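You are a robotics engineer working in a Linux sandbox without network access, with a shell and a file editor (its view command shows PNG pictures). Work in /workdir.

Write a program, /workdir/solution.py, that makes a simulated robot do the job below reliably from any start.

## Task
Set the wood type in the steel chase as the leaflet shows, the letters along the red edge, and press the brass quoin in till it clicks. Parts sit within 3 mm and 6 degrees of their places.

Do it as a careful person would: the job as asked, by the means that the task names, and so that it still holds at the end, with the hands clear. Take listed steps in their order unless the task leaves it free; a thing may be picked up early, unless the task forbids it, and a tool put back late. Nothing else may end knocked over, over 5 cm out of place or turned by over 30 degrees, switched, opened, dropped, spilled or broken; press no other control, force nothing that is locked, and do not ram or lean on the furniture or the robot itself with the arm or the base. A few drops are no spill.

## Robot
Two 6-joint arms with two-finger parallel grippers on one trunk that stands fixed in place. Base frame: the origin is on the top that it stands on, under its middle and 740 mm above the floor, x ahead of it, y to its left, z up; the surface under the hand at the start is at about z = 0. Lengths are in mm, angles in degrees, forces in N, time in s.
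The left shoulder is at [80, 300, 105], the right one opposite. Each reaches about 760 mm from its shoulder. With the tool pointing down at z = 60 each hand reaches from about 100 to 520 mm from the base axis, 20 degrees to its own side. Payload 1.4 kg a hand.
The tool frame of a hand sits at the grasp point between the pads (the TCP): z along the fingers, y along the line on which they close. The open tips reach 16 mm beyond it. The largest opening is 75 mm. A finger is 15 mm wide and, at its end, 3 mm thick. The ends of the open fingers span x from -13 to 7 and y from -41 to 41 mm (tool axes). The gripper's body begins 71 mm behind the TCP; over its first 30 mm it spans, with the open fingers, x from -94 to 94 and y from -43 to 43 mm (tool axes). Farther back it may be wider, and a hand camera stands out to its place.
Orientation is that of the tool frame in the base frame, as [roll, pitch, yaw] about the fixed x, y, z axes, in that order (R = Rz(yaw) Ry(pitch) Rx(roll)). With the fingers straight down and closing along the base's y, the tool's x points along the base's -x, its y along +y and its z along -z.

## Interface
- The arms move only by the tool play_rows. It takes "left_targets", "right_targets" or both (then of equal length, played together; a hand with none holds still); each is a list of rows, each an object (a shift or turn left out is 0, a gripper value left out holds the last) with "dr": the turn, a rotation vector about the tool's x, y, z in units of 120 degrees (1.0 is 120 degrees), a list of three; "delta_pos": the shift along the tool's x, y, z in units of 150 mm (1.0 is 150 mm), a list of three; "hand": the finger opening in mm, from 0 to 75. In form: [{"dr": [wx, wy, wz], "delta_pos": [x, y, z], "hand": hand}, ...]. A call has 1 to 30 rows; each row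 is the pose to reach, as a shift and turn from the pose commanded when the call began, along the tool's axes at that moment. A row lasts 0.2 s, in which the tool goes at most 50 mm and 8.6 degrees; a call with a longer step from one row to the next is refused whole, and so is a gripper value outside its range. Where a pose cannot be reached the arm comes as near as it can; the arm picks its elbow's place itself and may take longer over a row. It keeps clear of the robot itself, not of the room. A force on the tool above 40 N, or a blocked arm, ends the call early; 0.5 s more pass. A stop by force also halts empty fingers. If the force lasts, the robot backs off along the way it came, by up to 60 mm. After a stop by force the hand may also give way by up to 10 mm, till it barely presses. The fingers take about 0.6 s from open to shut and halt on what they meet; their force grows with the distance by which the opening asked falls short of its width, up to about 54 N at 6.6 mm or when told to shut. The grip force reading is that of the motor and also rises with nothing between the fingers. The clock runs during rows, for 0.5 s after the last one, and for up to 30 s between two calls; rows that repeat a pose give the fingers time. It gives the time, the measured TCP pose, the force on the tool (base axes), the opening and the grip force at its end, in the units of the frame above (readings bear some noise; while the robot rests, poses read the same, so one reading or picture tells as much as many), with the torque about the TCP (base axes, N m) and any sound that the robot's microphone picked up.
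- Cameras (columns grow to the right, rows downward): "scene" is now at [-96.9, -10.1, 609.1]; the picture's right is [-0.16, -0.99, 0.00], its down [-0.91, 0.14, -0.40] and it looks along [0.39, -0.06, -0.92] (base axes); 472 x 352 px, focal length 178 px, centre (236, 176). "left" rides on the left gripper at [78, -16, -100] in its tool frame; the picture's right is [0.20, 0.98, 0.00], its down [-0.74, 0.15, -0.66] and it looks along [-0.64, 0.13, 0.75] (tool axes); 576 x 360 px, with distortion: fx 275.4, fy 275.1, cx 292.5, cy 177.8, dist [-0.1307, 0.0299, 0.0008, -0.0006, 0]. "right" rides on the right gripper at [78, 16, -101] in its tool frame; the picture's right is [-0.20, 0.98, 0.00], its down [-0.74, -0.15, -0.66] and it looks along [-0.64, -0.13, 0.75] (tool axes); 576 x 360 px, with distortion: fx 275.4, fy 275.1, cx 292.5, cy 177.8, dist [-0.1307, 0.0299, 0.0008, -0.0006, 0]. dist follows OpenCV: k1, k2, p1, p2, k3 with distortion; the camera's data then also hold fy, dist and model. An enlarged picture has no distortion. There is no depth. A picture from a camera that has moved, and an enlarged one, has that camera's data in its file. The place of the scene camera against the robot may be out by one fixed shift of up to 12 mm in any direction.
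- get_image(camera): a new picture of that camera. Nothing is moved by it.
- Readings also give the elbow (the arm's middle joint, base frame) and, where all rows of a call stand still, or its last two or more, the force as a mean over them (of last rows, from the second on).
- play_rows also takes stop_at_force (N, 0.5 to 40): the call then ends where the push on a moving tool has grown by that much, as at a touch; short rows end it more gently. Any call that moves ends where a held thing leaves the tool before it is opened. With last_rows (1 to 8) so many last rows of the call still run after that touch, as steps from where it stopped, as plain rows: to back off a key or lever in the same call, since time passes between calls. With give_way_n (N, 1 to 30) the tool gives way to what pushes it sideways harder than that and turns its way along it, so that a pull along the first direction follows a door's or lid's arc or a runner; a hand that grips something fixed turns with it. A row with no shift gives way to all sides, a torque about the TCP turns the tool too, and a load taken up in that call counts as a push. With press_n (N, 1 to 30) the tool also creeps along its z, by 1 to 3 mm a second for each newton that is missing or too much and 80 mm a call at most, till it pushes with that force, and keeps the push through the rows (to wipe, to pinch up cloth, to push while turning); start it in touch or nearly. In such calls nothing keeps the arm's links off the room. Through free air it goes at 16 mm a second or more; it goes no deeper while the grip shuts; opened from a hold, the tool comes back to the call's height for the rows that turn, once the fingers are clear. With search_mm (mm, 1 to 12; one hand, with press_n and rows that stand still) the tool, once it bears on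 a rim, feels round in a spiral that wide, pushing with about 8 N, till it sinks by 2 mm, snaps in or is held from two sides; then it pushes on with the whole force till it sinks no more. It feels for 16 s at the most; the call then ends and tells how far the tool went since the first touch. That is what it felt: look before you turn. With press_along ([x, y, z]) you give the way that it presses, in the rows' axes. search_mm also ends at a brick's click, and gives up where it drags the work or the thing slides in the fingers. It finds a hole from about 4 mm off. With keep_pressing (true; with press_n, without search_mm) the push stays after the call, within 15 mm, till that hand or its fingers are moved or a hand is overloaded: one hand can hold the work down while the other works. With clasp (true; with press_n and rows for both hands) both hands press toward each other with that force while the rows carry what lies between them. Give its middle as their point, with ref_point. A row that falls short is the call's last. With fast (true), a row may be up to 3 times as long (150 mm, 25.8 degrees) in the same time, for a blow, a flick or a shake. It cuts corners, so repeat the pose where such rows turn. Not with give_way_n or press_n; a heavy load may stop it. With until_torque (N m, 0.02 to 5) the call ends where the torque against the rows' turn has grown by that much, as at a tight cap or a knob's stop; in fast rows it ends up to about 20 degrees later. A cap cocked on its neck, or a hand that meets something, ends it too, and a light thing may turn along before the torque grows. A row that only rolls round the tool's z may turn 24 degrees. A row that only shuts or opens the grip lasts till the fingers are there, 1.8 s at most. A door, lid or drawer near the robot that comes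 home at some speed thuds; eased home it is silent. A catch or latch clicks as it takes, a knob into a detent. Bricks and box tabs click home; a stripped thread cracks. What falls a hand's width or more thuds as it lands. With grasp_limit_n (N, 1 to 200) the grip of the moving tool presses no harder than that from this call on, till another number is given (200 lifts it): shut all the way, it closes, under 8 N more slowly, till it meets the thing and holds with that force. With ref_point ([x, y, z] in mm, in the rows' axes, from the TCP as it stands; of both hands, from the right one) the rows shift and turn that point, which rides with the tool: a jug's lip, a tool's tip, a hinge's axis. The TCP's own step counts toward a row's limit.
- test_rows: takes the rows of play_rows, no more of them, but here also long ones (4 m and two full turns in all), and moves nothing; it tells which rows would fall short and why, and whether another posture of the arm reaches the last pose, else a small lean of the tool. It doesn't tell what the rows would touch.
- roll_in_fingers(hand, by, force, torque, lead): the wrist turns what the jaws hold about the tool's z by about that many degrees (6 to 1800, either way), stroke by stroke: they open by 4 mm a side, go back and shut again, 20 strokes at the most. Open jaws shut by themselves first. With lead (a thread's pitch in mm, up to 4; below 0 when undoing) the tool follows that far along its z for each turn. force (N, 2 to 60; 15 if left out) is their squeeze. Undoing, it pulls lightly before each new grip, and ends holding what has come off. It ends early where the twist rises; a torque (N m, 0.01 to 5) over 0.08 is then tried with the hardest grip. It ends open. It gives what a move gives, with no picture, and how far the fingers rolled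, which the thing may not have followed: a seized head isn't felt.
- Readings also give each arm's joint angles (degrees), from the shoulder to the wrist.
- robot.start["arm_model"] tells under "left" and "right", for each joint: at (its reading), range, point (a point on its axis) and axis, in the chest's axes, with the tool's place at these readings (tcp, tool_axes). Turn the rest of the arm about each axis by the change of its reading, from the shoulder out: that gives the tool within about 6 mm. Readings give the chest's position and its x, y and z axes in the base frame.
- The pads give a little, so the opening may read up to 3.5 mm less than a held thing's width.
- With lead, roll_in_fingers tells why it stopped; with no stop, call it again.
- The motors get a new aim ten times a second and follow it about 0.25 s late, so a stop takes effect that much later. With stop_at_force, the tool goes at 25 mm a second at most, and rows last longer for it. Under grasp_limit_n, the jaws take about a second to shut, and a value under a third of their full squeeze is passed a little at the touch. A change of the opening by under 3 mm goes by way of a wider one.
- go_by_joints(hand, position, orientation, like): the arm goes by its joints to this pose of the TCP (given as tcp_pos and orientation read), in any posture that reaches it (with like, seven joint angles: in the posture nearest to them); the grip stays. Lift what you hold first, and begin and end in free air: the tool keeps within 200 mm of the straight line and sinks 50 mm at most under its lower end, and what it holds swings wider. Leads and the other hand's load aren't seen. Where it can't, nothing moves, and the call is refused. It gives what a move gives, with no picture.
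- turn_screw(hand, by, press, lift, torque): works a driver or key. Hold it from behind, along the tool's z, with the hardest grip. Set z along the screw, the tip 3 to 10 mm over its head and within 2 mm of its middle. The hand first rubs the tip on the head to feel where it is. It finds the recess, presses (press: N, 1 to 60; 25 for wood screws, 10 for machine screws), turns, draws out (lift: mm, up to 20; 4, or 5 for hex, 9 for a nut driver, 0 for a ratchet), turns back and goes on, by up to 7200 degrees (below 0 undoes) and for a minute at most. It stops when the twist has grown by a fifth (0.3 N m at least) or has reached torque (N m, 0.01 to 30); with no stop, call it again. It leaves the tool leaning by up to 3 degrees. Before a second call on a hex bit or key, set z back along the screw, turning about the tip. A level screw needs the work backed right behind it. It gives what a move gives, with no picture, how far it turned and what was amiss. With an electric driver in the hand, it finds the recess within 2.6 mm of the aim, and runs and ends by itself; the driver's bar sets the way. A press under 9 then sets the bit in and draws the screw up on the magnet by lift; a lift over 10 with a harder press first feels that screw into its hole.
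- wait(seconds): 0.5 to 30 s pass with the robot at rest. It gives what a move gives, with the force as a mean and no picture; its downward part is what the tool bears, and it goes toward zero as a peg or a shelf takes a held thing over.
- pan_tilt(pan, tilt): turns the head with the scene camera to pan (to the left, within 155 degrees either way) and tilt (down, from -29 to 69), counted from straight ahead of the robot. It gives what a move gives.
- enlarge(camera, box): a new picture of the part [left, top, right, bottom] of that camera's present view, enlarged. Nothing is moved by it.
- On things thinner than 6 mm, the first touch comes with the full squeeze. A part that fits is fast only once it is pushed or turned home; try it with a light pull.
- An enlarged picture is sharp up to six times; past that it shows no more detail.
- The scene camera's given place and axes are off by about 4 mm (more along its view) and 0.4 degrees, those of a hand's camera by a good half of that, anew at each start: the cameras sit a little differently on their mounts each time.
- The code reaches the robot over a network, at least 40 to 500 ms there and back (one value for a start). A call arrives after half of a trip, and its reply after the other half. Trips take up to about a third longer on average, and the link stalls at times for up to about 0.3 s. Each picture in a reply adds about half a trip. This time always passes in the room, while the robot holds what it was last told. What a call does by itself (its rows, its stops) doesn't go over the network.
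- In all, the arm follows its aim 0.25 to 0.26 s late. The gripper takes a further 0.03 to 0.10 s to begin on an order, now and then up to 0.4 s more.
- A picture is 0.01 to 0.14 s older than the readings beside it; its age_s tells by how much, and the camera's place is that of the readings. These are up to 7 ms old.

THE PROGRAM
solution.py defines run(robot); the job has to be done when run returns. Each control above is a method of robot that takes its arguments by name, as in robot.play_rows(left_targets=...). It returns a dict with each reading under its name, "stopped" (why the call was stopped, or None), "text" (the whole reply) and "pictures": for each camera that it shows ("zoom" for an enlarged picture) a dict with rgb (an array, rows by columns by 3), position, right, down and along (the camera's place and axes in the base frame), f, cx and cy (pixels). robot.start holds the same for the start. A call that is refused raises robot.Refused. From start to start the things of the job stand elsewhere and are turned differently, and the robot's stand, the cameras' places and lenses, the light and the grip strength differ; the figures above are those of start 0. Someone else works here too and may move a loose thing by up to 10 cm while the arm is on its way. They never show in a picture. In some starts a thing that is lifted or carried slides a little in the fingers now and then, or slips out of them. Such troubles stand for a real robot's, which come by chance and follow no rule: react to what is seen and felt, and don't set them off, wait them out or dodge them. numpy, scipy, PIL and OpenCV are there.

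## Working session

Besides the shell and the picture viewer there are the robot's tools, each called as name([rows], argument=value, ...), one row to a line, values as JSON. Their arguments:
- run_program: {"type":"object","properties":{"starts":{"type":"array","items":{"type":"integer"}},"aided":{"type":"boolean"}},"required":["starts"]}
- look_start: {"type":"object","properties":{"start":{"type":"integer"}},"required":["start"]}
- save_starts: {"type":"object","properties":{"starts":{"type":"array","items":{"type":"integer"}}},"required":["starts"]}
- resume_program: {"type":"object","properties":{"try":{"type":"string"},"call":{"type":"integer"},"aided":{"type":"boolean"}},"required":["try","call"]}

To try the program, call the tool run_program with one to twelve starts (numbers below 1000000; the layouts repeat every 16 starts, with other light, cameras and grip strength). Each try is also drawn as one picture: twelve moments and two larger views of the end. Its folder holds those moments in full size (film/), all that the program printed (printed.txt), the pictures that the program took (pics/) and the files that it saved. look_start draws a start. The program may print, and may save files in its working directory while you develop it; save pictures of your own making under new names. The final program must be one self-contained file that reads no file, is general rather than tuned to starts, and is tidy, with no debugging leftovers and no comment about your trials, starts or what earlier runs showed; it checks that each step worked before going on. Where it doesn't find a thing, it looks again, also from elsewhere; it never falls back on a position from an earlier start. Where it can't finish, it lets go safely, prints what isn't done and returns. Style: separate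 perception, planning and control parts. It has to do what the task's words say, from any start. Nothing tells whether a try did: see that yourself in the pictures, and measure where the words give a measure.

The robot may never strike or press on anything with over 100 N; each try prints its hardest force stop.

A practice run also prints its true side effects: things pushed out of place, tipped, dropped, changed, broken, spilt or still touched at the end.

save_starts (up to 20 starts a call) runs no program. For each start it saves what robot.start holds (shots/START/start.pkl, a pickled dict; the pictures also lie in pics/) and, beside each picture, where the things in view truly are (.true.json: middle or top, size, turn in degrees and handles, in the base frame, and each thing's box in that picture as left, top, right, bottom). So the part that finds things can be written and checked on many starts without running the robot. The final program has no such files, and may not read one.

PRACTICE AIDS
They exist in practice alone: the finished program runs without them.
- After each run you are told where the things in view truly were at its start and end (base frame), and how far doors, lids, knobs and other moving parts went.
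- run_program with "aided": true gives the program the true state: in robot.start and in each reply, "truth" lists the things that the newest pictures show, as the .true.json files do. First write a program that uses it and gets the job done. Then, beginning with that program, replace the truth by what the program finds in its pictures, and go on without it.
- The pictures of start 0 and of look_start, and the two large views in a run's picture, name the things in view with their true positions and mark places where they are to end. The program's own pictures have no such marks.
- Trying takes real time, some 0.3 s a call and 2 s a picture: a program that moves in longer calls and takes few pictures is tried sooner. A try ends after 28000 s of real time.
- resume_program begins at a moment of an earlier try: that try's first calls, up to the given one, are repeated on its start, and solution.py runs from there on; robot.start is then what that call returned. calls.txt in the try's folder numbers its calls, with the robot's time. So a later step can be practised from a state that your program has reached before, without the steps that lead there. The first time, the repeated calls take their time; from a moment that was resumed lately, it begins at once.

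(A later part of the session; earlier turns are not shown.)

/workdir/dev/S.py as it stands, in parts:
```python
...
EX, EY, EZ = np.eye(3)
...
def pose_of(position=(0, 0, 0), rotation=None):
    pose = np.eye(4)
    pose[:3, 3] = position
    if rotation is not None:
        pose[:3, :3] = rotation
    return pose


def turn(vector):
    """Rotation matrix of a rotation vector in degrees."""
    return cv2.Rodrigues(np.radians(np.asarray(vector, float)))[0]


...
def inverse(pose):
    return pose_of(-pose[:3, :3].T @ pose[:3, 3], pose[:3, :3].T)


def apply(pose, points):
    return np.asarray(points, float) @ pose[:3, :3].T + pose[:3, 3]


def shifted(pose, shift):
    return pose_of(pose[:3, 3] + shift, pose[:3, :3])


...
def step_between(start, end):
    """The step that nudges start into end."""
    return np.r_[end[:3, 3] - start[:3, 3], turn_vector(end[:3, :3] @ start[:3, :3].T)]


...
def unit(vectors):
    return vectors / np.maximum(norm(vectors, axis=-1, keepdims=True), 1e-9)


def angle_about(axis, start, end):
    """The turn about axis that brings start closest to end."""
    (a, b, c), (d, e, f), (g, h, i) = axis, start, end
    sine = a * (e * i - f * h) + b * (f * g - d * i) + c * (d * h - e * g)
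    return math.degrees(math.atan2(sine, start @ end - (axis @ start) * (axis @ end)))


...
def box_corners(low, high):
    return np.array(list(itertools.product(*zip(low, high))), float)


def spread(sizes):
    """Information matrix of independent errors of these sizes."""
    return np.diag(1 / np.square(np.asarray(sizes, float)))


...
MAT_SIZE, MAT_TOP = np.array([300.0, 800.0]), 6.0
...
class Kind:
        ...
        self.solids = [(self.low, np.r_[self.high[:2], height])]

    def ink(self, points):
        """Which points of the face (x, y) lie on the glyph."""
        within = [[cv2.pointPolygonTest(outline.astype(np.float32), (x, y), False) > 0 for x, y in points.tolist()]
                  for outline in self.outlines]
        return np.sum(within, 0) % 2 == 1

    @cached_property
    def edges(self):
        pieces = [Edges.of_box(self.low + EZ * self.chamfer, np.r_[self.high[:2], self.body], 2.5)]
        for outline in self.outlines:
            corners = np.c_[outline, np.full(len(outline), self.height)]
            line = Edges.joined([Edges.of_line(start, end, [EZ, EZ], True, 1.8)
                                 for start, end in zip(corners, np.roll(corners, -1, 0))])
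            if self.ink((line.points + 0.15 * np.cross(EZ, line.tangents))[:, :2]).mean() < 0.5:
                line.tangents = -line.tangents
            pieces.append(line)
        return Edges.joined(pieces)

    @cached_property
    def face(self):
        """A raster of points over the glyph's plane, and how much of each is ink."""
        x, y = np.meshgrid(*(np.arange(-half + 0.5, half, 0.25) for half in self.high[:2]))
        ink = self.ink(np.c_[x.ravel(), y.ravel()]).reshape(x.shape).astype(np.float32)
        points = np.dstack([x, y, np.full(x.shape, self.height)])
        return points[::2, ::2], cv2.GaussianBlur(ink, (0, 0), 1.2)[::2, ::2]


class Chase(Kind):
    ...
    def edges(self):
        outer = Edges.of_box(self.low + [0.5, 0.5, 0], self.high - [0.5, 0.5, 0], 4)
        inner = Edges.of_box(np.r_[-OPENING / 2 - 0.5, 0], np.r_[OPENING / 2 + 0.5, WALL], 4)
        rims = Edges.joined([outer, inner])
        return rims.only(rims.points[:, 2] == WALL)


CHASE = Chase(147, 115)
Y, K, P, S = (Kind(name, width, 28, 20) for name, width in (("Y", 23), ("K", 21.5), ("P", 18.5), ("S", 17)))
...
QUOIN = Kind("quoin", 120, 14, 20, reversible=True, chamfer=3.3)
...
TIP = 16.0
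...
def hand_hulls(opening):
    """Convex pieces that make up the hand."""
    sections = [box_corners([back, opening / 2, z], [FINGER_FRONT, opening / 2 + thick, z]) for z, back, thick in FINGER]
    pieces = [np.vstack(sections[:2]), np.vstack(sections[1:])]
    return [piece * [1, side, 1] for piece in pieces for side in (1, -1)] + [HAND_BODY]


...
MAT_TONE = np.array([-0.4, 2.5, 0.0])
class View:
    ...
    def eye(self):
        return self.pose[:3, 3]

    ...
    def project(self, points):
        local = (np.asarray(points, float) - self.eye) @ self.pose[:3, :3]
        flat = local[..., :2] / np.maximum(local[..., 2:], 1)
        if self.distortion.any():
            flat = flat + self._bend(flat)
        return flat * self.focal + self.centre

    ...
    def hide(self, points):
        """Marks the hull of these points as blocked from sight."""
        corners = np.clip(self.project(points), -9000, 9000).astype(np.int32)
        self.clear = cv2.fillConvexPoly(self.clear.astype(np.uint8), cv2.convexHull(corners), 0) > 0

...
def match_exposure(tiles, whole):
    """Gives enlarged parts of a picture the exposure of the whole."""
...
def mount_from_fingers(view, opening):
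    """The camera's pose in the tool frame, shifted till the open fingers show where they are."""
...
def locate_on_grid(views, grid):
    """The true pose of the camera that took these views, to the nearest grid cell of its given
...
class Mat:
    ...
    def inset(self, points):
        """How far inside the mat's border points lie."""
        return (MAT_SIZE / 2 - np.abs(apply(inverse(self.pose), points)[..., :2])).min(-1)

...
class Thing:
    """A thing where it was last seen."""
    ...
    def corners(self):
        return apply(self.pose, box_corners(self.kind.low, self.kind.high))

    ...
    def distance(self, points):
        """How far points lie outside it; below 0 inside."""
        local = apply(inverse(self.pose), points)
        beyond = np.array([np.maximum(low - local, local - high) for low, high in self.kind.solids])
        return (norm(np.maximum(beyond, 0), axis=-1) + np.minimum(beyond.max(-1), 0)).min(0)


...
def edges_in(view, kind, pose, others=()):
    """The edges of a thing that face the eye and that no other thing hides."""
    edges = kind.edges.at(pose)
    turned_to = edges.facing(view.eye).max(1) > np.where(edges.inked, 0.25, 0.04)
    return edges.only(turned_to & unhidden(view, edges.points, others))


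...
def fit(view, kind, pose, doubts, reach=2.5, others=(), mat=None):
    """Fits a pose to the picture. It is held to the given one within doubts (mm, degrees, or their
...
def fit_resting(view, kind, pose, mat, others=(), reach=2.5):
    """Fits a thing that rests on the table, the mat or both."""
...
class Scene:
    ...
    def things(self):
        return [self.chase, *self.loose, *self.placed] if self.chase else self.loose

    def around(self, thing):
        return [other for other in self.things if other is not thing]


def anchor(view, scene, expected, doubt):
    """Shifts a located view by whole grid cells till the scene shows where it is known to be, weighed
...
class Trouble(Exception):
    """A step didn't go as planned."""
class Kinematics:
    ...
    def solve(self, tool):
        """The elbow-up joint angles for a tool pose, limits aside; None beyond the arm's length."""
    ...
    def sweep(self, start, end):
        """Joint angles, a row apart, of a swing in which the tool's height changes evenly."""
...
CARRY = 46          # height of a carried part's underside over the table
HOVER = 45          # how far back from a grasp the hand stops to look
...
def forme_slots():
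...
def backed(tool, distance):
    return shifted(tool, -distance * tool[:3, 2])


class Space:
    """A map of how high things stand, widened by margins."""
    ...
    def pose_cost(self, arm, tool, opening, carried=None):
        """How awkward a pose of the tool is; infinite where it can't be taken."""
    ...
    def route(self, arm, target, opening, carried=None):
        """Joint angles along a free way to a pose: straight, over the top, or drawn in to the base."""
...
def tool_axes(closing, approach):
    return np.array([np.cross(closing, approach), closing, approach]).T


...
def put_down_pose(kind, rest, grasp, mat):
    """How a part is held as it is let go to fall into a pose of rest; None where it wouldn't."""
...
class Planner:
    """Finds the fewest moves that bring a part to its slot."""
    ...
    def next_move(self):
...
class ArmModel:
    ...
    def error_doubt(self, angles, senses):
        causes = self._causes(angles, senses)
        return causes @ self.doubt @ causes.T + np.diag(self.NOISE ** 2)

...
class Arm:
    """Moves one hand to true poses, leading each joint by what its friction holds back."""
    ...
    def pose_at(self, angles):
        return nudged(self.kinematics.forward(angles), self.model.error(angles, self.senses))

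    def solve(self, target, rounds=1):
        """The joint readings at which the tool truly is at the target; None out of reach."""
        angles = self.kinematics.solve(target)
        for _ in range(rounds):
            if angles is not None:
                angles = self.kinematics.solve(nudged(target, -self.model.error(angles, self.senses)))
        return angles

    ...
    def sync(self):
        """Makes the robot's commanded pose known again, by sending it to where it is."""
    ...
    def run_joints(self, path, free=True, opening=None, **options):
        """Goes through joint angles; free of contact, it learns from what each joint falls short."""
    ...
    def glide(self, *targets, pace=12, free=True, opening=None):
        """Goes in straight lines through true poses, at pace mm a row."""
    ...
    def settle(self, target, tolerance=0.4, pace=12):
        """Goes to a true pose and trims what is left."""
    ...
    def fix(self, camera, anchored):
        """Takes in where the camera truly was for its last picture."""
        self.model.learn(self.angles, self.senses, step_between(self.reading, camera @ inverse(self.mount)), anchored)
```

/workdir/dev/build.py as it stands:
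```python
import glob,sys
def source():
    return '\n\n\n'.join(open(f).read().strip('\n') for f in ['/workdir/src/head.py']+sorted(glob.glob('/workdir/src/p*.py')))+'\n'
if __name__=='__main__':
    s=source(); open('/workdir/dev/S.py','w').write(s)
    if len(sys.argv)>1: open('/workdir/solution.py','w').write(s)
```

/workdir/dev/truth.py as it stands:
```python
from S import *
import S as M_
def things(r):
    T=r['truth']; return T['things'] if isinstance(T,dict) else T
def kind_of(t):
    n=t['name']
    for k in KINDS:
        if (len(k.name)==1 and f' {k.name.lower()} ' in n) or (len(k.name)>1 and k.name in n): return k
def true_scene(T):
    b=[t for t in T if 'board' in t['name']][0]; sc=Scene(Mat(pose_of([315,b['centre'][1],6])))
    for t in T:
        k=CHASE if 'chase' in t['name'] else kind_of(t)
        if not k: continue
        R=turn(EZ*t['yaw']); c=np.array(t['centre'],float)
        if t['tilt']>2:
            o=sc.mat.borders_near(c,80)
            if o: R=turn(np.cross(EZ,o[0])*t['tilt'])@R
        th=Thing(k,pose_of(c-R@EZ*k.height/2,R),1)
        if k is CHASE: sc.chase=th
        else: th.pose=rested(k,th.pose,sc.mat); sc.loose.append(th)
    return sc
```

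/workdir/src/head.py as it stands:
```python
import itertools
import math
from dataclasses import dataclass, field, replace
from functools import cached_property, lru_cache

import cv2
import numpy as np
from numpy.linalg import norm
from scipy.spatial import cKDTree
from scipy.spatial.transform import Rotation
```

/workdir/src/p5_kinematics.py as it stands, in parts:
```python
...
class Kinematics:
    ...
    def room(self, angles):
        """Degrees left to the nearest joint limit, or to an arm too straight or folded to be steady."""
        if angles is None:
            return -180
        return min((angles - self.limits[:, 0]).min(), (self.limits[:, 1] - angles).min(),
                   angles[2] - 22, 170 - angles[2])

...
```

```bash
cd /workdir; cat > src/p8_eyes.py <<'E'
# ======================================================================================
# Control: taking pictures, and keeping the scene and the arms' models up to date
# ======================================================================================


class Eyes:
    """Looks through the hands' cameras."""

    def __init__(self, scene):
        self.scene = scene

    def hide_hand(self, arm, view, held=True):
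        tool = view.pose @ inverse(arm.mount)
        for hull in hand_hulls(arm.opening):
            view.hide(apply(tool, hull))
        if held and arm.held:
            view.hide(apply(tool, arm.held.corners))

    def look(self, arm):
        """A picture by the arm's camera; where the mat shows, the arm learns its true pose from it."""
        view = arm.view()
        self.hide_hand(arm, view)
        expected, doubt = view.eye.copy(), arm.model.error_doubt(arm.angles, arm.senses)[:2, :2]
        camera = locate_on_grid([view], self.scene.mat.pose)
        view.located = camera is not None
        if view.located:
            view.pose = camera
            arm.fix(view.pose if not (sure := anchor(view, self.scene, expected, doubt)) else view.pose, sure)
            trace('look', arm.side, (view.eye - expected).round(1), sure)
        else:
            trace('look', arm.side, 'not located')
        return view

    def zoom(self, arm, whole, points, held=True):
        """An enlarged picture of some points of the last view."""
        pixels = whole.project(points)
        size = np.minimum(max((np.ptp(pixels, axis=0) + 30) / whole.size) * whole.size, whole.size)
        size = np.maximum(size, whole.size / 4)
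        corner = np.clip((pixels.min(0) + pixels.max(0) - size) / 2, 0, whole.size - size)
        view = arm.view([*corner, *(corner + size)])
        match_exposure([view], whole)
        view.pose = whole.pose
        view.cast = whole.cast
        self.hide_hand(arm, view, held)
        return view

    def find_fingers(self, arm):
        """Measures how the camera sits on the hand, by the open fingers; they need a plain background."""
        whole = arm.view()
        tips = apply(arm.pose, box_corners([0, -50, 0], [10, 50, 32]))
        view = self.zoom(arm, whole, tips)
        view.pose = arm.given_mount
        mount = mount_from_fingers(view, arm.opening)
        if mount is not None:
            arm.mount = mount
        return mount is not None

    def measure(self, arm, whole, thing, reach=3):
        """A resting thing, fitted anew in an enlarged picture."""
        view = self.zoom(arm, whole, thing.corners)
        others = self.scene.around(thing)
        rough = fit_resting(whole, thing.kind, thing.pose, self.scene.mat, others, reach)
        return fit_resting(view, thing.kind, rough.pose, self.scene.mat, others, 1.2), view

    def measure_held(self, arm):
        """Fits the part in the fingers anew."""
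        kind, grip = arm.held.kind, arm.held.pose
        whole = arm.view()
        tool = arm.pose
        self.hide_hand(arm, whole, held=False)
        view = self.zoom(arm, whole, apply(tool, arm.held.corners), held=False)
        axes = np.kron(np.eye(2), tool[:3, :3])
        doubts = axes @ spread([4, 0.5, 4, 1, 8, 1]) @ axes.T
        rough = fit(whole, kind, tool @ grip, doubts, 3)
        seen = fit(view, kind, rough.pose, doubts, 1.2)
        trace('held', kind.name, round(seen.score, 2), step_between(grip, inverse(tool) @ seen.pose).round(1), arm.opening, pic=(view, [seen]))
        arm.held = Thing(kind, inverse(tool) @ seen.pose, seen.score)
E
cat > src/p9_job.py <<'E'
# ======================================================================================
# Control: the job
# ======================================================================================

def trace(*a, **k):
    pass


def upright(heading):
    """The tool's axes with the fingers down and its x at that heading."""
    return turn(EZ * heading) @ np.diag([1.0, -1, -1])


class Job:
    def __init__(self, robot, scene):
        self.robot, self.scene = robot, scene
        self.arms = [Arm(robot, side) for side in ("left", "right")]
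        self.eyes = Eyes(scene)
        self.active = None
        for arm, side in zip(self.arms, (1, -1)):
            arm.sync()
            heading = 30 * side * (side * scene.mat.pose[1, 3] > 50)
            position = arm.kinematics.points[0] * [1, 1, 0] + turn(EZ * heading) @ [190, 0, 170]
            arm.park_angles = arm.kinematics.solve(pose_of(position, upright(180 + heading)))
            arm.run_joints(arm.kinematics.sweep(arm.angles, arm.park_angles))

    def go(self, arm, target, opening=None, without=None):
        """Takes a free way to a pose, after parking the other arm."""
        if self.active not in (None, arm):
            self.park()
        self.active = arm
        carried = apply(arm.held.pose, arm.held.kind.edges.points[::3]) if arm.held else None
        space = Space(self.scene, self.arms, without)
        arm.run_joints(space.route(arm, target, max(opening or 0, arm.opening), carried), opening=opening)

    def park(self):
        if self.active:
            self.go(self.active, self.active.pose_at(self.active.park_angles))
            self.active = None

    def calibrate(self, arm):
        scene = self.scene
        cells = apply(scene.mat.pose, np.array(list(itertools.product(range(-100, 101, 20), range(-340, 341, 20), [0]))))
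        base = arm.kinematics.points[0]
        free = np.min([thing.distance(cells) for thing in scene.things], 0)
        merit = np.minimum(np.minimum(free, scene.mat.inset(cells)), 90) - 0.2 * np.abs(norm((cells - base)[:, :2], axis=1) - 320) - 0.1 * norm(cells - scene.chase.middle, axis=1)
        for spot in cells[np.argsort(-merit)][:60:12]:
            way = unit((spot - base) * [1, 1, 0])
            self.go(arm, pose_of(spot - 40 * way + 85 * EZ, upright(180 + angle_about(EZ, EX, way))), 75)
            if self.eyes.find_fingers(arm):
                self.eyes.look(arm)
                return
        raise Trouble("no fingers")

    def pick(self, part, grasp):
        arm = grasp.arm
        self.go(arm, self.hover(part.pose @ grasp.pose), grasp.opening)
        seen, view = self.eyes.measure(arm, self.eyes.look(arm), part)
        trace('part', part.kind.name, round(seen.score, 2), step_between(part.pose, seen.pose).round(1), pic=(view, [seen]))
        part.pose = seen.pose
        tool = part.pose @ grasp.pose
        arm.settle(backed(tool, 14), 1.0)
        arm.settle(tool, 0.5, pace=6)
        trace('grasp', step_between(tool, arm.pose).round(1))
        arm.held = Thing(part.kind, inverse(arm.pose) @ part.pose)
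        arm.held.pose[1, 3] = inverse(grasp.pose)[1, 3]
        arm.grip(0)
        trace('gripped', arm.opening, arm.reply[arm.side + '_gripper_force'], arm.force)
        self.scene.loose.remove(part)
        lowest = part.corners[:, 2].min()
        arm.glide(shifted(tool, EZ * (CARRY - lowest)))
        self.eyes.measure_held(arm)

    def hover(self, tool):
        return shifted(backed(tool, HOVER / 2), EZ * HOVER / 2)

    def tool_for(self, arm, pose):
        return pose @ inverse(arm.held.pose)

    def put_down(self, arm, rest, opening):
        kind = arm.held.kind
        held = put_down_pose(kind, rest, inverse(arm.held.pose), self.scene.mat)
        tool = self.tool_for(arm, held)
        self.go(arm, shifted(tool, EZ * (CARRY - MAT_TOP)))
        self.eyes.look(arm)
        arm.settle(shifted(tool, EZ * 4), 1.2)
        arm.glide(shifted(tool, -EZ * 1.5), pace=3, free=False)
        arm.glide(tool, free=False)
        arm.grip(opening)
        arm.held = None
        part = Thing(kind, rest)
        self.scene.loose.append(part)
        arm.glide(backed(tool, 12), self.hover(tool))
        seen, view = self.eyes.measure(arm, self.eyes.look(arm), part)
        trace('put', part.kind.name, round(seen.score, 2), step_between(part.pose, seen.pose).round(1), pic=(view, [seen]))
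        part.pose = seen.pose
        return part

    def see_chase(self, arm):
        view = self.eyes.look(arm)
        chase = self.scene.chase
        seen = fit(view, CHASE, chase.pose, [3, 3, 0.01, 0.01, 0.01, 3], 2, self.scene.around(chase))
        trace('chase', round(seen.score, 2), step_between(chase.pose, seen.pose).round(2), pic=(view, [seen]))
        chase.pose = seen.pose
        return view

    def set_part(self, arm, slot):
        kind, scene = slot.kind, self.scene
        gap = 2.5 if slot.row == 0 else 0.5 if kind is QUOIN else 7

        def at(right, near, up, tilt=0.0):
            pose = slot.pose @ pose_of([right, -near, up])
            if tilt:
                pivot = pose_of(-EX * kind.width / 2)
                pose = pose @ pivot @ pose_of(rotation=turn(-EY * tilt)) @ inverse(pivot)
            return self.tool_for(arm, scene.chase.pose @ pose)

        if kind.reversible and (arm.held.pose[0, 0] > 0) != (arm.side == "right"):
            arm.held.pose = arm.held.pose @ pose_of(rotation=turn(EZ * 180))
        self.go(arm, at(2.5, gap, CARRY - MAT_TOP))
        self.see_chase(arm)
        self.eyes.measure_held(arm)
        if kind.is_block:
            arm.settle(at(2.5, gap, 27), 0.5)
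            level = 15.5 if slot.ends_row else 6
            arm.settle(at(2.5, gap, level), 0.8, pace=5)
            push = -2 if slot.row == 0 else gap
            arm.glide(at(-2, min(gap, 1) if slot.row == 0 else gap, level), at(-1.5, push, level), at(-1, push, -1.5), pace=2, free=False)
        else:
            arm.settle(at(4, gap, 22, 5), 0.5)
            arm.settle(at(4, gap, 7, 5), 0.8, pace=5)
            end = 7 if kind is QUOIN else -1.5
            arm.glide(at(-1.5, gap, 7, 5), at(-1, gap, 7, 2.5), at(-1, gap, 7), at(-0.5, gap, end), pace=2, free=False)
        there = inverse(slot.pose) @ inverse(scene.chase.pose) @ arm.pose @ arm.held.pose
        trace('down', step_between(np.eye(4), there).round(1), arm.force, arm.reply['text'][-150:] if 'ound' in arm.reply['text'] else '')
        tool = arm.pose
        arm.glide(tool, free=False)
        arm.grip(kind.depth + 3)
        arm.held = None
        part = Thing(kind, scene.chase.pose @ slot.pose @ there)
        scene.placed.append(part)
        arm.glide(shifted(tool, EZ * 12), shifted(tool, EZ * 40), pace=8)
        self.check(arm, part, slot)
        if kind is QUOIN:
            self.press(arm, part, slot)
        elif slot.row:
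            self.push_home(arm, part, slot)
            self.check(arm, part, slot)

    def check(self, arm, part, slot):
        whole = self.see_chase(arm)
        view = self.eyes.zoom(arm, whole, part.corners)
        others = self.scene.around(part)
        seen = fit(view, part.kind, part.pose, [4, 4, 2, 2, 2, 5], 2, others)
        part.pose = seen.pose
        trace('check', part.kind.name, round(seen.score, 2), step_between(slot.pose, inverse(self.scene.chase.pose) @ part.pose).round(1), pic=(view, [seen]))

    def push_home(self, arm, part, slot):
        chase, kind = self.scene.chase.pose, part.kind
        facing = 1 if arm.side == "right" else -1
        rotation = turn(EX * 18) @ tool_axes(-EY * facing, -EZ)
        finger = np.array([0, facing * 37.5, TIP])
        now = apply(inverse(chase), part.pose[:3, 3])

        def at(y, z):
            return chase @ pose_of([now[0] + 3 * facing, y, z] - rotation @ finger, rotation)

        behind = now[1] - kind.depth / 2 - (2.5 if slot.row == 3 else 4)
        home = slot.pose[1, 3] - kind.depth / 2
        arm.glide(at(behind, 32), opening=75)
        self.eyes.look(arm)
        arm.settle(at(behind, 24), 0.6)
        arm.settle(at(behind, 5), 1.0, pace=5)
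        arm.glide(at(home + 2, 5), pace=2, free=False)
        trace('pushed', step_between(at(home, 5), arm.pose).round(1), arm.force)
        arm.glide(at(home - 2.5, 5), at(home - 2.5, 24), shifted(at(home - 2.5, 24), EZ * 25), pace=6, free=False)
        part.pose = chase @ slot.pose

    def press(self, arm, part, slot):
        chase = self.scene.chase.pose
        facing = 1 if arm.side == "right" else -1

        def at(z):
            return chase @ pose_of([0, slot.pose[1, 3], z + TIP], tool_axes(-EY * facing, -EZ))

        arm.glide(at(45), opening=0)
        arm.settle(at(33), 0.6)
        for z in (26, 22, 18, 14, 10, 5, 0, -6, -12, -20):
            arm.glide(at(z), pace=2, free=False)
            trace('press', z, step_between(at(0), arm.pose).round(1), arm.force, [k for k in arm.reply if 'sound' in k], 'click' in arm.reply['text'])
            if 'click' in arm.reply['text']:
                trace(arm.reply['text'])
                break
        arm.glide(at(30), at(60), free=False)
        arm.grip(75)
        self.check(arm, part, slot)

    def fill(self, slot):
        part = next(part for part in self.scene.loose if part.kind is slot.kind)
        while True:
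            move = Planner(self.scene, self.arms, part, slot).next_move()
            trace('== move', part.kind.name, move.grasp.arm.side, move.rest is None, round(move.cost, 1))
            self.pick(part, move.grasp)
            if move.rest is None:
                return self.set_part(move.grasp.arm, slot)
            part = self.put_down(move.grasp.arm, move.rest, move.grasp.opening)
E
python3 - <<'E'
p='/workdir/src/p2_view.py'; s=open(p).read()
a=s.index('    @cached_property\n    def tones'); b=s.index('    @cached_property\n    def blue')
s=s[:a]+'''    @cached_property
    def raw_tones(self):
        return np.log(self.colours + 15) @ np.float32([[1, 0.17, 0.5], [0, 0.17, -1], [-1, 0.17, 0.5]])

    @cached_property
    def cast(self):
        """The colour cast, as judged by the mat."""
        few = self.raw_tones[::3, ::3].reshape(-1, 3)
        cool = few[(few[:, 0] < -0.12) & (few[:, 1] > 2.1)]
        return np.float32((np.median(cool, 0) - MAT_TONE) * [1, 0, 1]) if len(cool) > 0.02 * len(few) else 0

    @cached_property
    def tones(self):
        """Warmth, lightness and purpleness."""
        return self.raw_tones - self.cast

'''+s[b:]
open(p,'w').write(s)
E
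python3 dev/build.py
cat > dev/dbg.py <<'E'
import S, cv2, numpy as np, os, time, pickle
np.set_printoptions(suppress=True,linewidth=200,precision=2)
N=[0]; R=[None]
def overlay(view,things):
    im=np.clip(view.rgb[...,::-1],0,255).astype(np.uint8).copy(); im[~view.clear]=(im[~view.clear]*[.8,.8,1]).astype(np.uint8)
    for th in things:
        for p in view.project(S.edges_in(view,th.kind,th.pose).points):
            if abs(p).max()<5000: cv2.circle(im,tuple(np.round(p).astype(int).tolist()),1,(0,255,0),-1)
    return im
def trace(*a,pic=None):
    tag=''
    if pic:
        N[0]+=1; os.makedirs('dbg',exist_ok=True); tag=f'#{N[0]}'
        cv2.imwrite(f'dbg/{N[0]:03d}.jpg',overlay(*pic))
        v=pic[0]; w=object.__new__(S.View); w.__dict__={k:x for k,x in v.__dict__.items() if k not in('colours','tones','raw_tones','blue')}; w.rgb=np.clip(v.rgb,0,255).astype(np.uint8)
        pickle.dump((a,w,[(t.kind.name,t.pose) for t in pic[1]]),open(f'dbg/{N[0]:03d}.pkl','wb'))
    with open('trace.txt','a') as f: print(f'[{R[0].n}]' if R[0] else '',*a,tag,file=f)
class Count:
    def __init__(s,r): s.r=r; s.n=0; s.start=r.start; s.Refused=r.Refused; R[0]=s
    def __getattr__(s,k):
        f=getattr(s.r,k)
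        def g(**a):
            s.n+=1; r=f(**a); s.last=r; return r
        return g
S.trace=trace
E
cat > solution.py <<'E'
import sys,traceback
sys.path.insert(0,'/workdir/dev')
from truth import *
from dbg import trace,Count
def run(robot):
    robot=Count(robot)
    job=Job(robot,true_scene(things(robot.start)))
    try:
        for a in job.arms: job.calibrate(a)
        for slot in forme_slots(): job.fill(slot)
        job.park()
    except Exception: traceback.print_exc(file=sys.stdout)
E
```

```text
(no output)
```

run_program(starts=[3], aided=true)

```text
start 3: the program ran to its end; ended at 10 s after 8 calls; force stops 0; side effects: none; picture: runs/012_start3/film.png
truly, at the start (base frame, mm): letter y block middle [292.0, -177.0, 18.0], turned -9.0 degrees; letter k block middle [211.0, 257.0, 18.0], turned 167.0 degrees; letter o block middle [382.0, -312.0, 18.0], turned -150.0 degrees; letter o block middle [367.0, 46.0, 18.0], turned 156.0 degrees; letter p block middle [296.0, 404.0, 15.0], turned 152.0 degrees; letter s block middle [386.0, -193.0, 18.0], turned -127.0 degrees; bat block middle [442.0, -229.0, 18.0], turned -83.0 degrees; word block middle [252.0, 172.0, 18.0], turned 63.0 degrees; pumpkin block middle [147.0, -1.0, 15.0], turned -41.0 degrees; spacing strip middle [403.0, 197.0, 15.0], turned 2.0 degrees; spacing strip middle [142.0, -193.0, 12.0], turned -67.0 degrees; spring quoin middle [234.0, 330.0, 16.0], turned 16.0 degrees; type project board middle [315.0, -5.0, 3.0], turned -90.0 degrees; steel chase middle [265.0, -5.0, 12.0], turned -90.0 degrees; type leaflet middle [582.0, 1.0, 133.0], turned -89.0 degrees
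truly, at the end (base frame, mm): letter y block middle [292.0, -177.0, 18.0], turned -9.0 degrees; letter k block middle [211.0, 257.0, 18.0], turned 167.0 degrees; letter o block middle [382.0, -312.0, 18.0], turned -150.0 degrees; letter o block middle [367.0, 46.0, 18.0], turned 156.0 degrees; letter p block middle [296.0, 404.0, 15.0], turned 152.0 degrees; letter s block middle [386.0, -193.0, 18.0], turned -127.0 degrees; bat block middle [442.0, -229.0, 18.0], turned -83.0 degrees; word block middle [252.0, 172.0, 18.0], turned 63.0 degrees; pumpkin block middle [147.0, -1.0, 15.0], turned -41.0 degrees; spacing strip middle [403.0, 197.0, 15.0], turned 2.0 degrees; spacing strip middle [142.0, -193.0, 12.0], turned -67.0 degrees; spring quoin middle [234.0, 330.0, 16.0], turned 16.0 degrees; type project board middle [315.0, -5.0, 3.0], turned -90.0 degrees; steel chase middle [265.0, -5.0, 12.0], turned -90.0 degrees; type leaflet middle [582.0, 1.0, 133.0], turned -89.0 degrees
Traceback (most recent call last):
  File "solution.py", line 9, in run
    for a in job.arms: job.calibrate(a)
                       ~~~~~~~~~~~~~^^^
  File "/workdir/dev/S.py", line 1656, in calibrate
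    self.go(arm, pose_of(spot - 40 * way + 85 * EZ, upright(180 + angle_about(EZ, EX, way))), 75)
    ~~~~~~~^^^^^^^^^^^^^^^^^^^^^^^^^^^^^^^^^^^^^^^^^^^^^^^^^^^^^^^^^^^^^^^^^^^^^^^^^^^^^^^^^^^^^^
  File "/workdir/dev/S.py", line 1637, in go
    self.park()
    ~~~~~~~~~^^
  File "/workdir/dev/S.py", line 1645, in park
    self.go(self.active, self.active.pose_at(self.active.park_angles))
    ~~~~~~~^^^^^^^^^^^^^^^^^^^^^^^^^^^^^^^^^^^^^^^^^^^^^^^^^^^^^^^^^^^
  File "/workdir/dev/S.py", line 1641, in go
    arm.run_joints(space.route(arm, target, max(opening or 0, arm.opening), carried), opening=opening)
                   ~~~~~~~~~~~^^^^^^^^^^^^^^^^^^^^^^^^^^^^^^^^^^^^^^^^^^^^^^^^^^^^^^
  File "/workdir/dev/S.py", line 1176, in route
    raise Trouble(f"the {arm.side} arm has no free way")
S.Trouble: the left arm has no free way
```

```bash
cd /workdir/dev; cat > t24.py <<'E'
import pickle,json,glob,time,sys
from truth import *
np.set_printoptions(suppress=True,linewidth=160,precision=1)
class R: pass
def load(s):
    r=R(); r.start=pickle.load(open(f'/workdir/shots/{s}/start.pkl','rb')); T={}
    for f in glob.glob(f'/workdir/shots/{s}/pics/*.true.json'):
        t=json.load(open(f)); t=t['things'] if isinstance(t,dict) else t
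        for x in t: T[tuple(x['centre'])]=x
    sc=true_scene(list(T.values())); A=[Arm(r,h) for h in ('left','right')]; y0=sc.mat.pose[1,3]
    for a,sg in zip(A,(1,-1)):
        H=sg*30*(sg*y0>50); a.park_angles=a.kinematics.solve(pose_of([60+190*np.cos(np.radians(H)),sg*300+190*np.sin(np.radians(H)),170],upright(180+H)))
    return sc,A
if __name__=='__main__':
    sc,A=load(3); sp=Space(sc,A); a=A[0]
    print(a.park_angles,a.kinematics.room(a.park_angles),sp.pose_cost(a,a.pose_at(a.park_angles),75))
    print(a.kinematics.points)
    for r in (170,190,210):
        for z in (110,130,150,170): print(r,z,a.kinematics.solve(pose_of([60+r,300,z],upright(180))))
E
python3 t24.py
```

```text
[ -0.   -7.5 101.4  86.1  90.   -0. ] 1.860850152391663 inf
[[ 60.  300.   64.3]
 [ 80.  299.8 105.2]
 [191.2 298.9 344.7]
 [442.5 296.7 366.2]
 [481.6 296.4 292. ]
 [442.  296.5 256.9]]
170 110 [ -0.  -12.7 119.3  73.4  90.   -0. ]
170 130 [ -0.  -12.7 114.8  78.   90.   -0. ]
170 150 [ -0.  -12.4 110.   82.4  90.   -0. ]
170 170 [ -0.  -11.8 104.9  86.9  90.   -0. ]
190 110 [ -0.   -8.2 115.7  72.6  90.   -0. ]
190 130 [ -0.   -8.3 111.2  77.1  90.   -0. ]
190 150 [ -0.   -8.1 106.4  81.6  90.   -0. ]
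190 170 [ -0.   -7.5 101.4  86.1  90.   -0. ]
210 110 [ -0.   -3.8 111.7  72.1  90.   -0. ]
210 130 [ -0.   -4.  107.3  76.6  90.   -0. ]
210 150 [ -0.   -3.8 102.6  81.2  90.   -0. ]
210 170 [-0.  -3.2 97.5 85.7 90.  -0. ]
```

```bash
cd /workdir; sed -i 's/\[190, 0, 170\]/[190, 0, 135]/' src/p9_job.py; sed -i 's/,170\],upright/,135],upright/' dev/t24.py; python3 dev/build.py
```

```text
(no output)
```

run_program(starts=[3], aided=true)

```text
start 3: the program ran to its end; ended at 654 s after 483 calls; force stops 0; side effects: none; picture: runs/013_start3/film.png
truly, at the start (base frame, mm): letter y block middle [292.0, -177.0, 18.0], turned -9.0 degrees; letter k block middle [211.0, 257.0, 18.0], turned 167.0 degrees; letter o block middle [382.0, -312.0, 18.0], turned -150.0 degrees; letter o block middle [367.0, 46.0, 18.0], turned 156.0 degrees; letter p block middle [296.0, 404.0, 15.0], turned 152.0 degrees; letter s block middle [386.0, -193.0, 18.0], turned -127.0 degrees; bat block middle [442.0, -229.0, 18.0], turned -83.0 degrees; word block middle [252.0, 172.0, 18.0], turned 63.0 degrees; pumpkin block middle [147.0, -1.0, 15.0], turned -41.0 degrees; spacing strip middle [403.0, 197.0, 15.0], turned 2.0 degrees; spacing strip middle [142.0, -193.0, 12.0], turned -67.0 degrees; spring quoin middle [234.0, 330.0, 16.0], turned 16.0 degrees; type project board middle [315.0, -5.0, 3.0], turned -90.0 degrees; steel chase middle [265.0, -5.0, 12.0], turned -90.0 degrees; type leaflet middle [582.0, 1.0, 133.0], turned -89.0 degrees
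truly, at the end (base frame, mm): letter y block middle [296.0, 44.0, 21.0], turned -90.0 degrees; letter k block middle [296.0, 22.0, 21.0], turned -90.0 degrees; letter o block middle [341.0, -354.0, 18.0], turned -164.0 degrees; letter o block middle [296.0, -17.0, 21.0], turned 90.0 degrees; letter p block middle [296.0, -38.0, 21.0], turned -90.0 degrees; letter s block middle [296.0, -57.0, 21.0], turned -90.0 degrees; bat block middle [258.0, 37.0, 21.0], turned -90.0 degrees; word block middle [259.0, -7.0, 21.0], turned -90.0 degrees; pumpkin block middle [259.0, -50.0, 21.0], turned -90.0 degrees; spacing strip middle [278.0, -5.0, 18.0], turned -90.0 degrees; spacing strip middle [142.0, -193.0, 12.0], turned -67.0 degrees; spring quoin middle [234.0, 330.0, 16.0], turned 16.0 degrees; steel chase middle [266.0, -5.0, 12.0], turned -90.0 degrees; type project board middle [315.0, -5.0, 3.0], turned -90.0 degrees; type leaflet middle [582.0, 1.0, 133.0], turned -89.0 degrees
Traceback (most recent call last):
  File "solution.py", line 10, in run
    for slot in forme_slots(): job.fill(slot)
                               ~~~~~~~~^^^^^^
  File "/workdir/dev/S.py", line 1810, in fill
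    self.pick(part, move.grasp)
    ~~~~~~~~~^^^^^^^^^^^^^^^^^^
  File "/workdir/dev/S.py", line 1664, in pick
    self.go(arm, self.hover(part.pose @ grasp.pose), grasp.opening)
    ~~~~~~~^^^^^^^^^^^^^^^^^^^^^^^^^^^^^^^^^^^^^^^^^^^^^^^^^^^^^^^^
  File "/workdir/dev/S.py", line 1641, in go
    arm.run_joints(space.route(arm, target, max(opening or 0, arm.opening), carried), opening=opening)
                   ~~~~~~~~~~~^^^^^^^^^^^^^^^^^^^^^^^^^^^^^^^^^^^^^^^^^^^^^^^^^^^^^^
  File "/workdir/dev/S.py", line 1176, in route
    raise Trouble(f"the {arm.side} arm has no free way")
S.Trouble: the right arm has no free way
```

```bash
cd /workdir/runs/013_start3; head -150 trace.txt | cut -c1-130
```

```text
[8] look left [0.7 1.7 1.6] True 
[13] look right [ 1.5 -1.8  1. ] True 
[13] == move Y right False 6.4 
[15] look right [ 0.5 -0.2  0.5] True 
[16] part Y 0.92 [ 0.3  0.2  0.  -0.  -0.   0.3] #1
[23] grasp [-0.2 -0.   0.2 -0.  -0.   0. ] 
[24] gripped 27.2 54.8 [-0.1  0.6  2.4] 
[27] held Y 0.9 [-0.3  0.1 -1.   0.6 -1.   0.6] 27.2 #2
[29] look right [-1.1  0.4 -0.4] True 
[35] look right [-0.3 -0.2  0. ] True 
[36] put Y 0.92 [ 0.7  0.   0.1 -0.   0.   0.3] #3
[36] == move Y right True 2.0 
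[39] look right [0.6 1.4 0.4] True 
[40] part Y 0.89 [-0.2  0.2 -0.   0.  -0.  -0. ] #4
[46] grasp [ 0.   0.1 -0.4  0.1 -0.1 -0.1] 
[47] gripped 27.0 54.8 [-0.6  0.7  3.7] 
[50] held Y 0.87 [-1.8  0.1  1.6  0.3 -0.5  0.1] 27.0 #5
[52] look right [-0.5  0.6 -0.2] True 
[52] chase 0.65 [ 0.78 -0.53  0.    0.    0.    0.14] #6
[54] held Y 0.85 [ 0.1  0.1  0.  -0.   0.2  0.1] 27.0 #7
[65] down [-1.7 -0.1  0.7 -0.   0.1  0.1] [1.  1.4 4.4]  
[69] look right [ 0.1 -0.1  0. ] True 
[69] chase 0.71 [0.07 0.15 0.   0.   0.   0.04] #8
[70] check Y 0.91 [ 0.9 -0.3  3.   0.6  1.6  0.1] #9
[70] == move K left False 6.0 
[73] look left [ 1.7  1.  -0.6] True 
[74] part K 0.9 [ 0.3 -0.1  0.  -0.  -0.   0. ] #10
[77] grasp [-0.2 -0.2 -0.1  0.1  0.1  0.2] 
[78] gripped 20.3 54.6 [-0.6  0.1 -0.2] 
[81] held K 0.82 [ 1.2 -0.1 -2.9 -0.9 -2.5 -0.6] 20.3 #11
[83] look left [ 0.2 -0.5 -0.2] True 
[90] look left [ 0.4 -0.1 -0.1] True 
[91] put K 0.9 [ 1.1  0.4  0.  -0.  -0.  -0.5] #12
[91] == move K left True 1.5 
[93] look left [ 0.5  0.3 -0.2] True 
[94] part K 0.9 [ 0.1 -0.3 -0.  -0.   0.   0.5] #13
[101] grasp [ 0.   0.1 -0.2  0.  -0.1  0.2] 
[102] gripped 27.1 55.2 [-0.2 -0.1  0.2] 
[105] held K 0.9 [ 1.1 -0.1 -2.1 -0.8 -1.5 -0.1] 27.1 #14
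[107] look left [ 0.5 -0.2 -1.5] True 
[107] chase 0.7 [-0.03  1.09  0.    0.    0.   -0.09] #15
[109] held K 0.9 [ 0.1  0.   0.  -0.1  0.2 -0.1] 27.1 #16
[120] down [-0.2 -0.2  4.3 -0.2 -0.1 -0.2] [ 1. -1.  7.]  
[124] look left [ 0.4 -0.1 -0.3] True 
[124] chase 0.68 [0.01 0.06 0.   0.   0.   0.03] #17
[125] check K 0.92 [ 1.3 -1.1  3.1 -0.  -0.3 -1. ] #18
[125] == move O right True 1.6 
[128] look right [-0.2  0.1  0.2] True 
[129] part O 0.0 [ 0.2 -0.8  0.   0.  -0.  -1.9] #19
[133] grasp [-0.2  0.4 -0.2  0.1 -0.1 -0.1] 
[134] gripped 0.1 42.4 [-0.7  1.3 -0.1] 
[137] held O 0.0 [-0.4 -0.1  3.3  0.5  2.7 -0.4] 0.1 #20
[139] look right [0.3 0.1 0.2] True 
[139] chase 0.69 [-0.13 -1.19  0.   -0.    0.   -0.02] #21
[141] held O 0.32 [-1.   0.4 -4.   0.4 -3.3  0.3] 0.1 #22
[151] down [-1.8  2.3  1.9 -0.   0.1 -0.1] [-0.1  1.   2.1]  
[155] look right [-0.7  0.8 -0.2] True 
[155] chase 0.67 [ 0.12 -0.15  0.   -0.    0.   -0.12] #23
[156] check O 0.1 [-2.6 -0.3 -0.7 -1.2 -3.5 -0.2] #24
[156] == move O left True 1.9 
[159] look left [-0.5 -0.2 -0. ] True 
[160] part O 0.92 [ 0.3  0.1  0.   0.  -0.   0.1] #25
[168] grasp [ 1.3 -0.9  1.3 -0.3 -0.3 -0.1] 
[169] gripped 26.8 55.0 [-1.8  0.  -0.4] 
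[172] held O 0.9 [ 0.3  0.  -0.9 -0.6 -1.7 -0.4] 26.8 #26
[174] look left [0.2 0.3 0.1] True 
[174] chase 0.74 [-0.01  1.25  0.   -0.    0.   -0.07] #27
[176] held O 0.9 [ 0.1 -0.  -0.3  0.  -0.1 -0.1] 26.8 #28
[185] down [-2.1  0.7  3.9 -0.4  0.1  0.4] [ 0.3 -1.4  5.3]  
[189] look left [-0.1 -0.1  0.2] True 
[189] chase 0.75 [ 0.02  0.24  0.   -0.    0.    0.09] #29
[190] check O 0.93 [-1.1 -0.6  3.4  0.2 -0.6 -0.3] #30
[190] == move P left True 2.8 
[193] look left [0.2 0.  0.3] True 
[194] part P 0.91 [-0.   0.8  0.1  0.7  0.2 -1.5] #31
[198] grasp [ 0.1 -0.1  0.2  0.2  0.1 -0.1] 
[199] gripped 27.0 54.8 [-0.5 -0.9 -0.1] 
[202] held P 0.88 [ 0.3  0.3  0.7 -0.8 -0.4 -0.4] 27.0 #32
[205] look left [-0.   0.3  0.2] True 
[205] chase 0.78 [-0.02  0.06  0.   -0.    0.    0.05] #33
[207] held P 0.88 [ 1.  -0.2 -1.8 -0.1  0.   0.1] 27.0 #34
[219] down [-0.1  0.3  3.4  0.1 -0.2 -0.4] [-1.9  0.4  5. ]  
[223] look left [-0.  -0.1 -0. ] True 
[223] chase 0.75 [ 0.06 -0.02  0.   -0.    0.   -0.17] #35
[224] check P 0.91 [ 1.4 -0.7  3.4  0.1 -1.5 -0.8] #36
[224] == move S right True 1.5 
[227] look right [ 0.4 -0.5  0.2] True 
[228] part S 0.92 [ 0.3  0.2  0.  -0.  -0.  -0.3] #37
[237] grasp [-1.4 -0.7 -0.2 -0.1  0.2  0. ] 
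[238] gripped 26.9 54.6 [-0.8 -0.9  0.2] 
[241] held S 0.9 [-0.9 -0.2  0.2  0.3 -1.2  0.5] 26.9 #38
[243] look right [0.5 0.4 0.1] True 
[243] chase 0.72 [-0.27 -1.68  0.    0.    0.    0.19] #39
[245] held S 0.88 [ 0.6  0.1 -0.9  0.4  0.1  0.2] 26.9 #40
[253] down [-2.1  0.1  2.5  0.1  0.1  0.2] [-0.2  1.4  5.2]  
[257] look right [-0.1  0.2 -0. ] True 
[257] chase 0.75 [ 0.06  0.05  0.    0.    0.   -0.15] #41
[258] check S 0.92 [-0.7 -0.3  3.1  0.4  1.5  0.8] #42
[258] == move strip left True 1.6 
[261] look left [ 0.1  0.4 -0.2] True 
[262] part strip 0.71 [0.5 0.2 0.  0.  0.  0. ] #43
[273] grasp [-0.1 -0.3 -0.1  0.1  0.1 -0.2] 
[274] gripped 6.9 54.6 [ 0.5 -0.2 -0.3] 
[277] held strip 0.83 [-0.4  0.2 -1.1 -1.9 -2.   0.4] 6.9 #44
[279] look left [ 0.  -0.2 -0.2] True 
[279] chase 0.72 [-0.13  1.61  0.   -0.   -0.    0.06] #45
[281] held strip 0.71 [ 0.6 -0.2 -2.1 -0.2 -0.1  0. ] 6.9 #46
[288] down [ 1.4 -5.7  5.8  0.5 -0.9  0.2] [ 1.5 -0.3  4.6]  
[292] look left [0.1 0.1 0.1] True 
[292] chase 0.76 [ 0.03  0.02 -0.    0.   -0.    0.01] #47
[293] check strip 0.45 [ 0.1 -8.2  7.4 -7.  -0.4  1.3] #48
[295] look left [-0.3 -0.3 -0.1] True 
[303] pushed [-0.4 -0.8 -1.1  0.1  0.1  0.1] [-1.5  1.3 -0.5] 
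[305] look left [ 0.6  0.2 -0.1] True 
[305] chase 0.69 [-0.17 -0.01  0.    0.   -0.    0.19] #49
[306] check strip 0.7 [-0.7  0.1  2.5  0.5 -1.9 -0.3] #50
[306] == move bat right True 1.8 
[309] look right [-0.1  0.2 -0.3] True 
[310] part bat 0.92 [ 0.3  0.2  0.   0.  -0.   0.4] #51
[319] grasp [ 0.3  0.1 -0.2  0.1 -0.1 -0.1] 
[320] gripped 28.8 54.9 [ 0.   0.8 -0.7] 
[323] held bat 0.91 [-1.7  0.1  0.7  0.2 -0.6  0.2] 28.8 #52
[325] look right [-0.1  0.1  0. ] True 
[325] chase 0.7 [ 0.13 -1.26  0.    0.   -0.   -0.01] #53
[327] held bat 0.87 [ 0.9  0.1 -0.8 -0.   1.  -0.3] 28.8 #54
[340] down [-1.  -6.1  2.4  0.   0.  -0.6] [0.8 1.3 4.2]  
[344] look right [-0.1 -0.1  0.1] True 
[344] chase 0.69 [ 0.11  0.17  0.    0.   -0.   -0.13] #55
[345] check bat 0.42 [-0.6 -6.6  1.2  0.4  1.1 -0.3] #56
[347] look right [ 0.1  0.4 -0. ] True 
[357] pushed [-0.6  2.  -0.7  0.  -0.2  0.1] [ 0.  -2.1 -0.6] 
[359] look right [-0.2 -0.  -0.3] True 
[359] chase 0.71 [-0.18 -0.04 -0.    0.    0.    0.2 ] #57
[360] check bat 0.9 [ 0.2 -0.8  2.7  0.7  0.1 -0.1] #58
[360] == move word left True 1.6 
[363] look left [0.3 0.4 0.4] True 
[364] part word 0.78 [ 0.3  0.2  0.1  0.  -0.   0.3] #59
[372] grasp [-0.1 -0.5 -0.   0.2 -0.1  0. ] 
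[373] gripped 28.8 54.7 [ 1.1 -0.3 -0.3] 
[376] held word 0.84 [ 0.5 -0.4 -0.5  0.7  0.4 -0.1] 28.8 #60
[378] look left [-0.1 -0.1  0.2] True 
[378] chase 0.69 [-0.24  0.95 -0.   -0.   -0.   -0.16] #61
[380] held word 0.85 [ 0.3 -0.2 -0.3  0.4  0.1  0.1] 28.8 #62
[388] down [-0.2 -7.9  3.4  0.1 -0.2 -0.1] [ 0.8 -0.5  3. ]  
[392] look left [ 0.1  0.1 -0.1] True 
[392] chase 0.74 [ 0.19  0.28 -0.   -0.    0.   -0.17] #63
[393] check word 0.86 [ -0.1 -10.1   3.9  -0.7   0.6  -0.1] #64
[395] look left [-0.1  0.   0.1] True 
[406] pushed [-0.  -0.8  1.9 -0.1 -0.3 -0.1] [-1.2  0.7  0.5] 
[408] look left [ 0.  -0.1  0. ] True 
```

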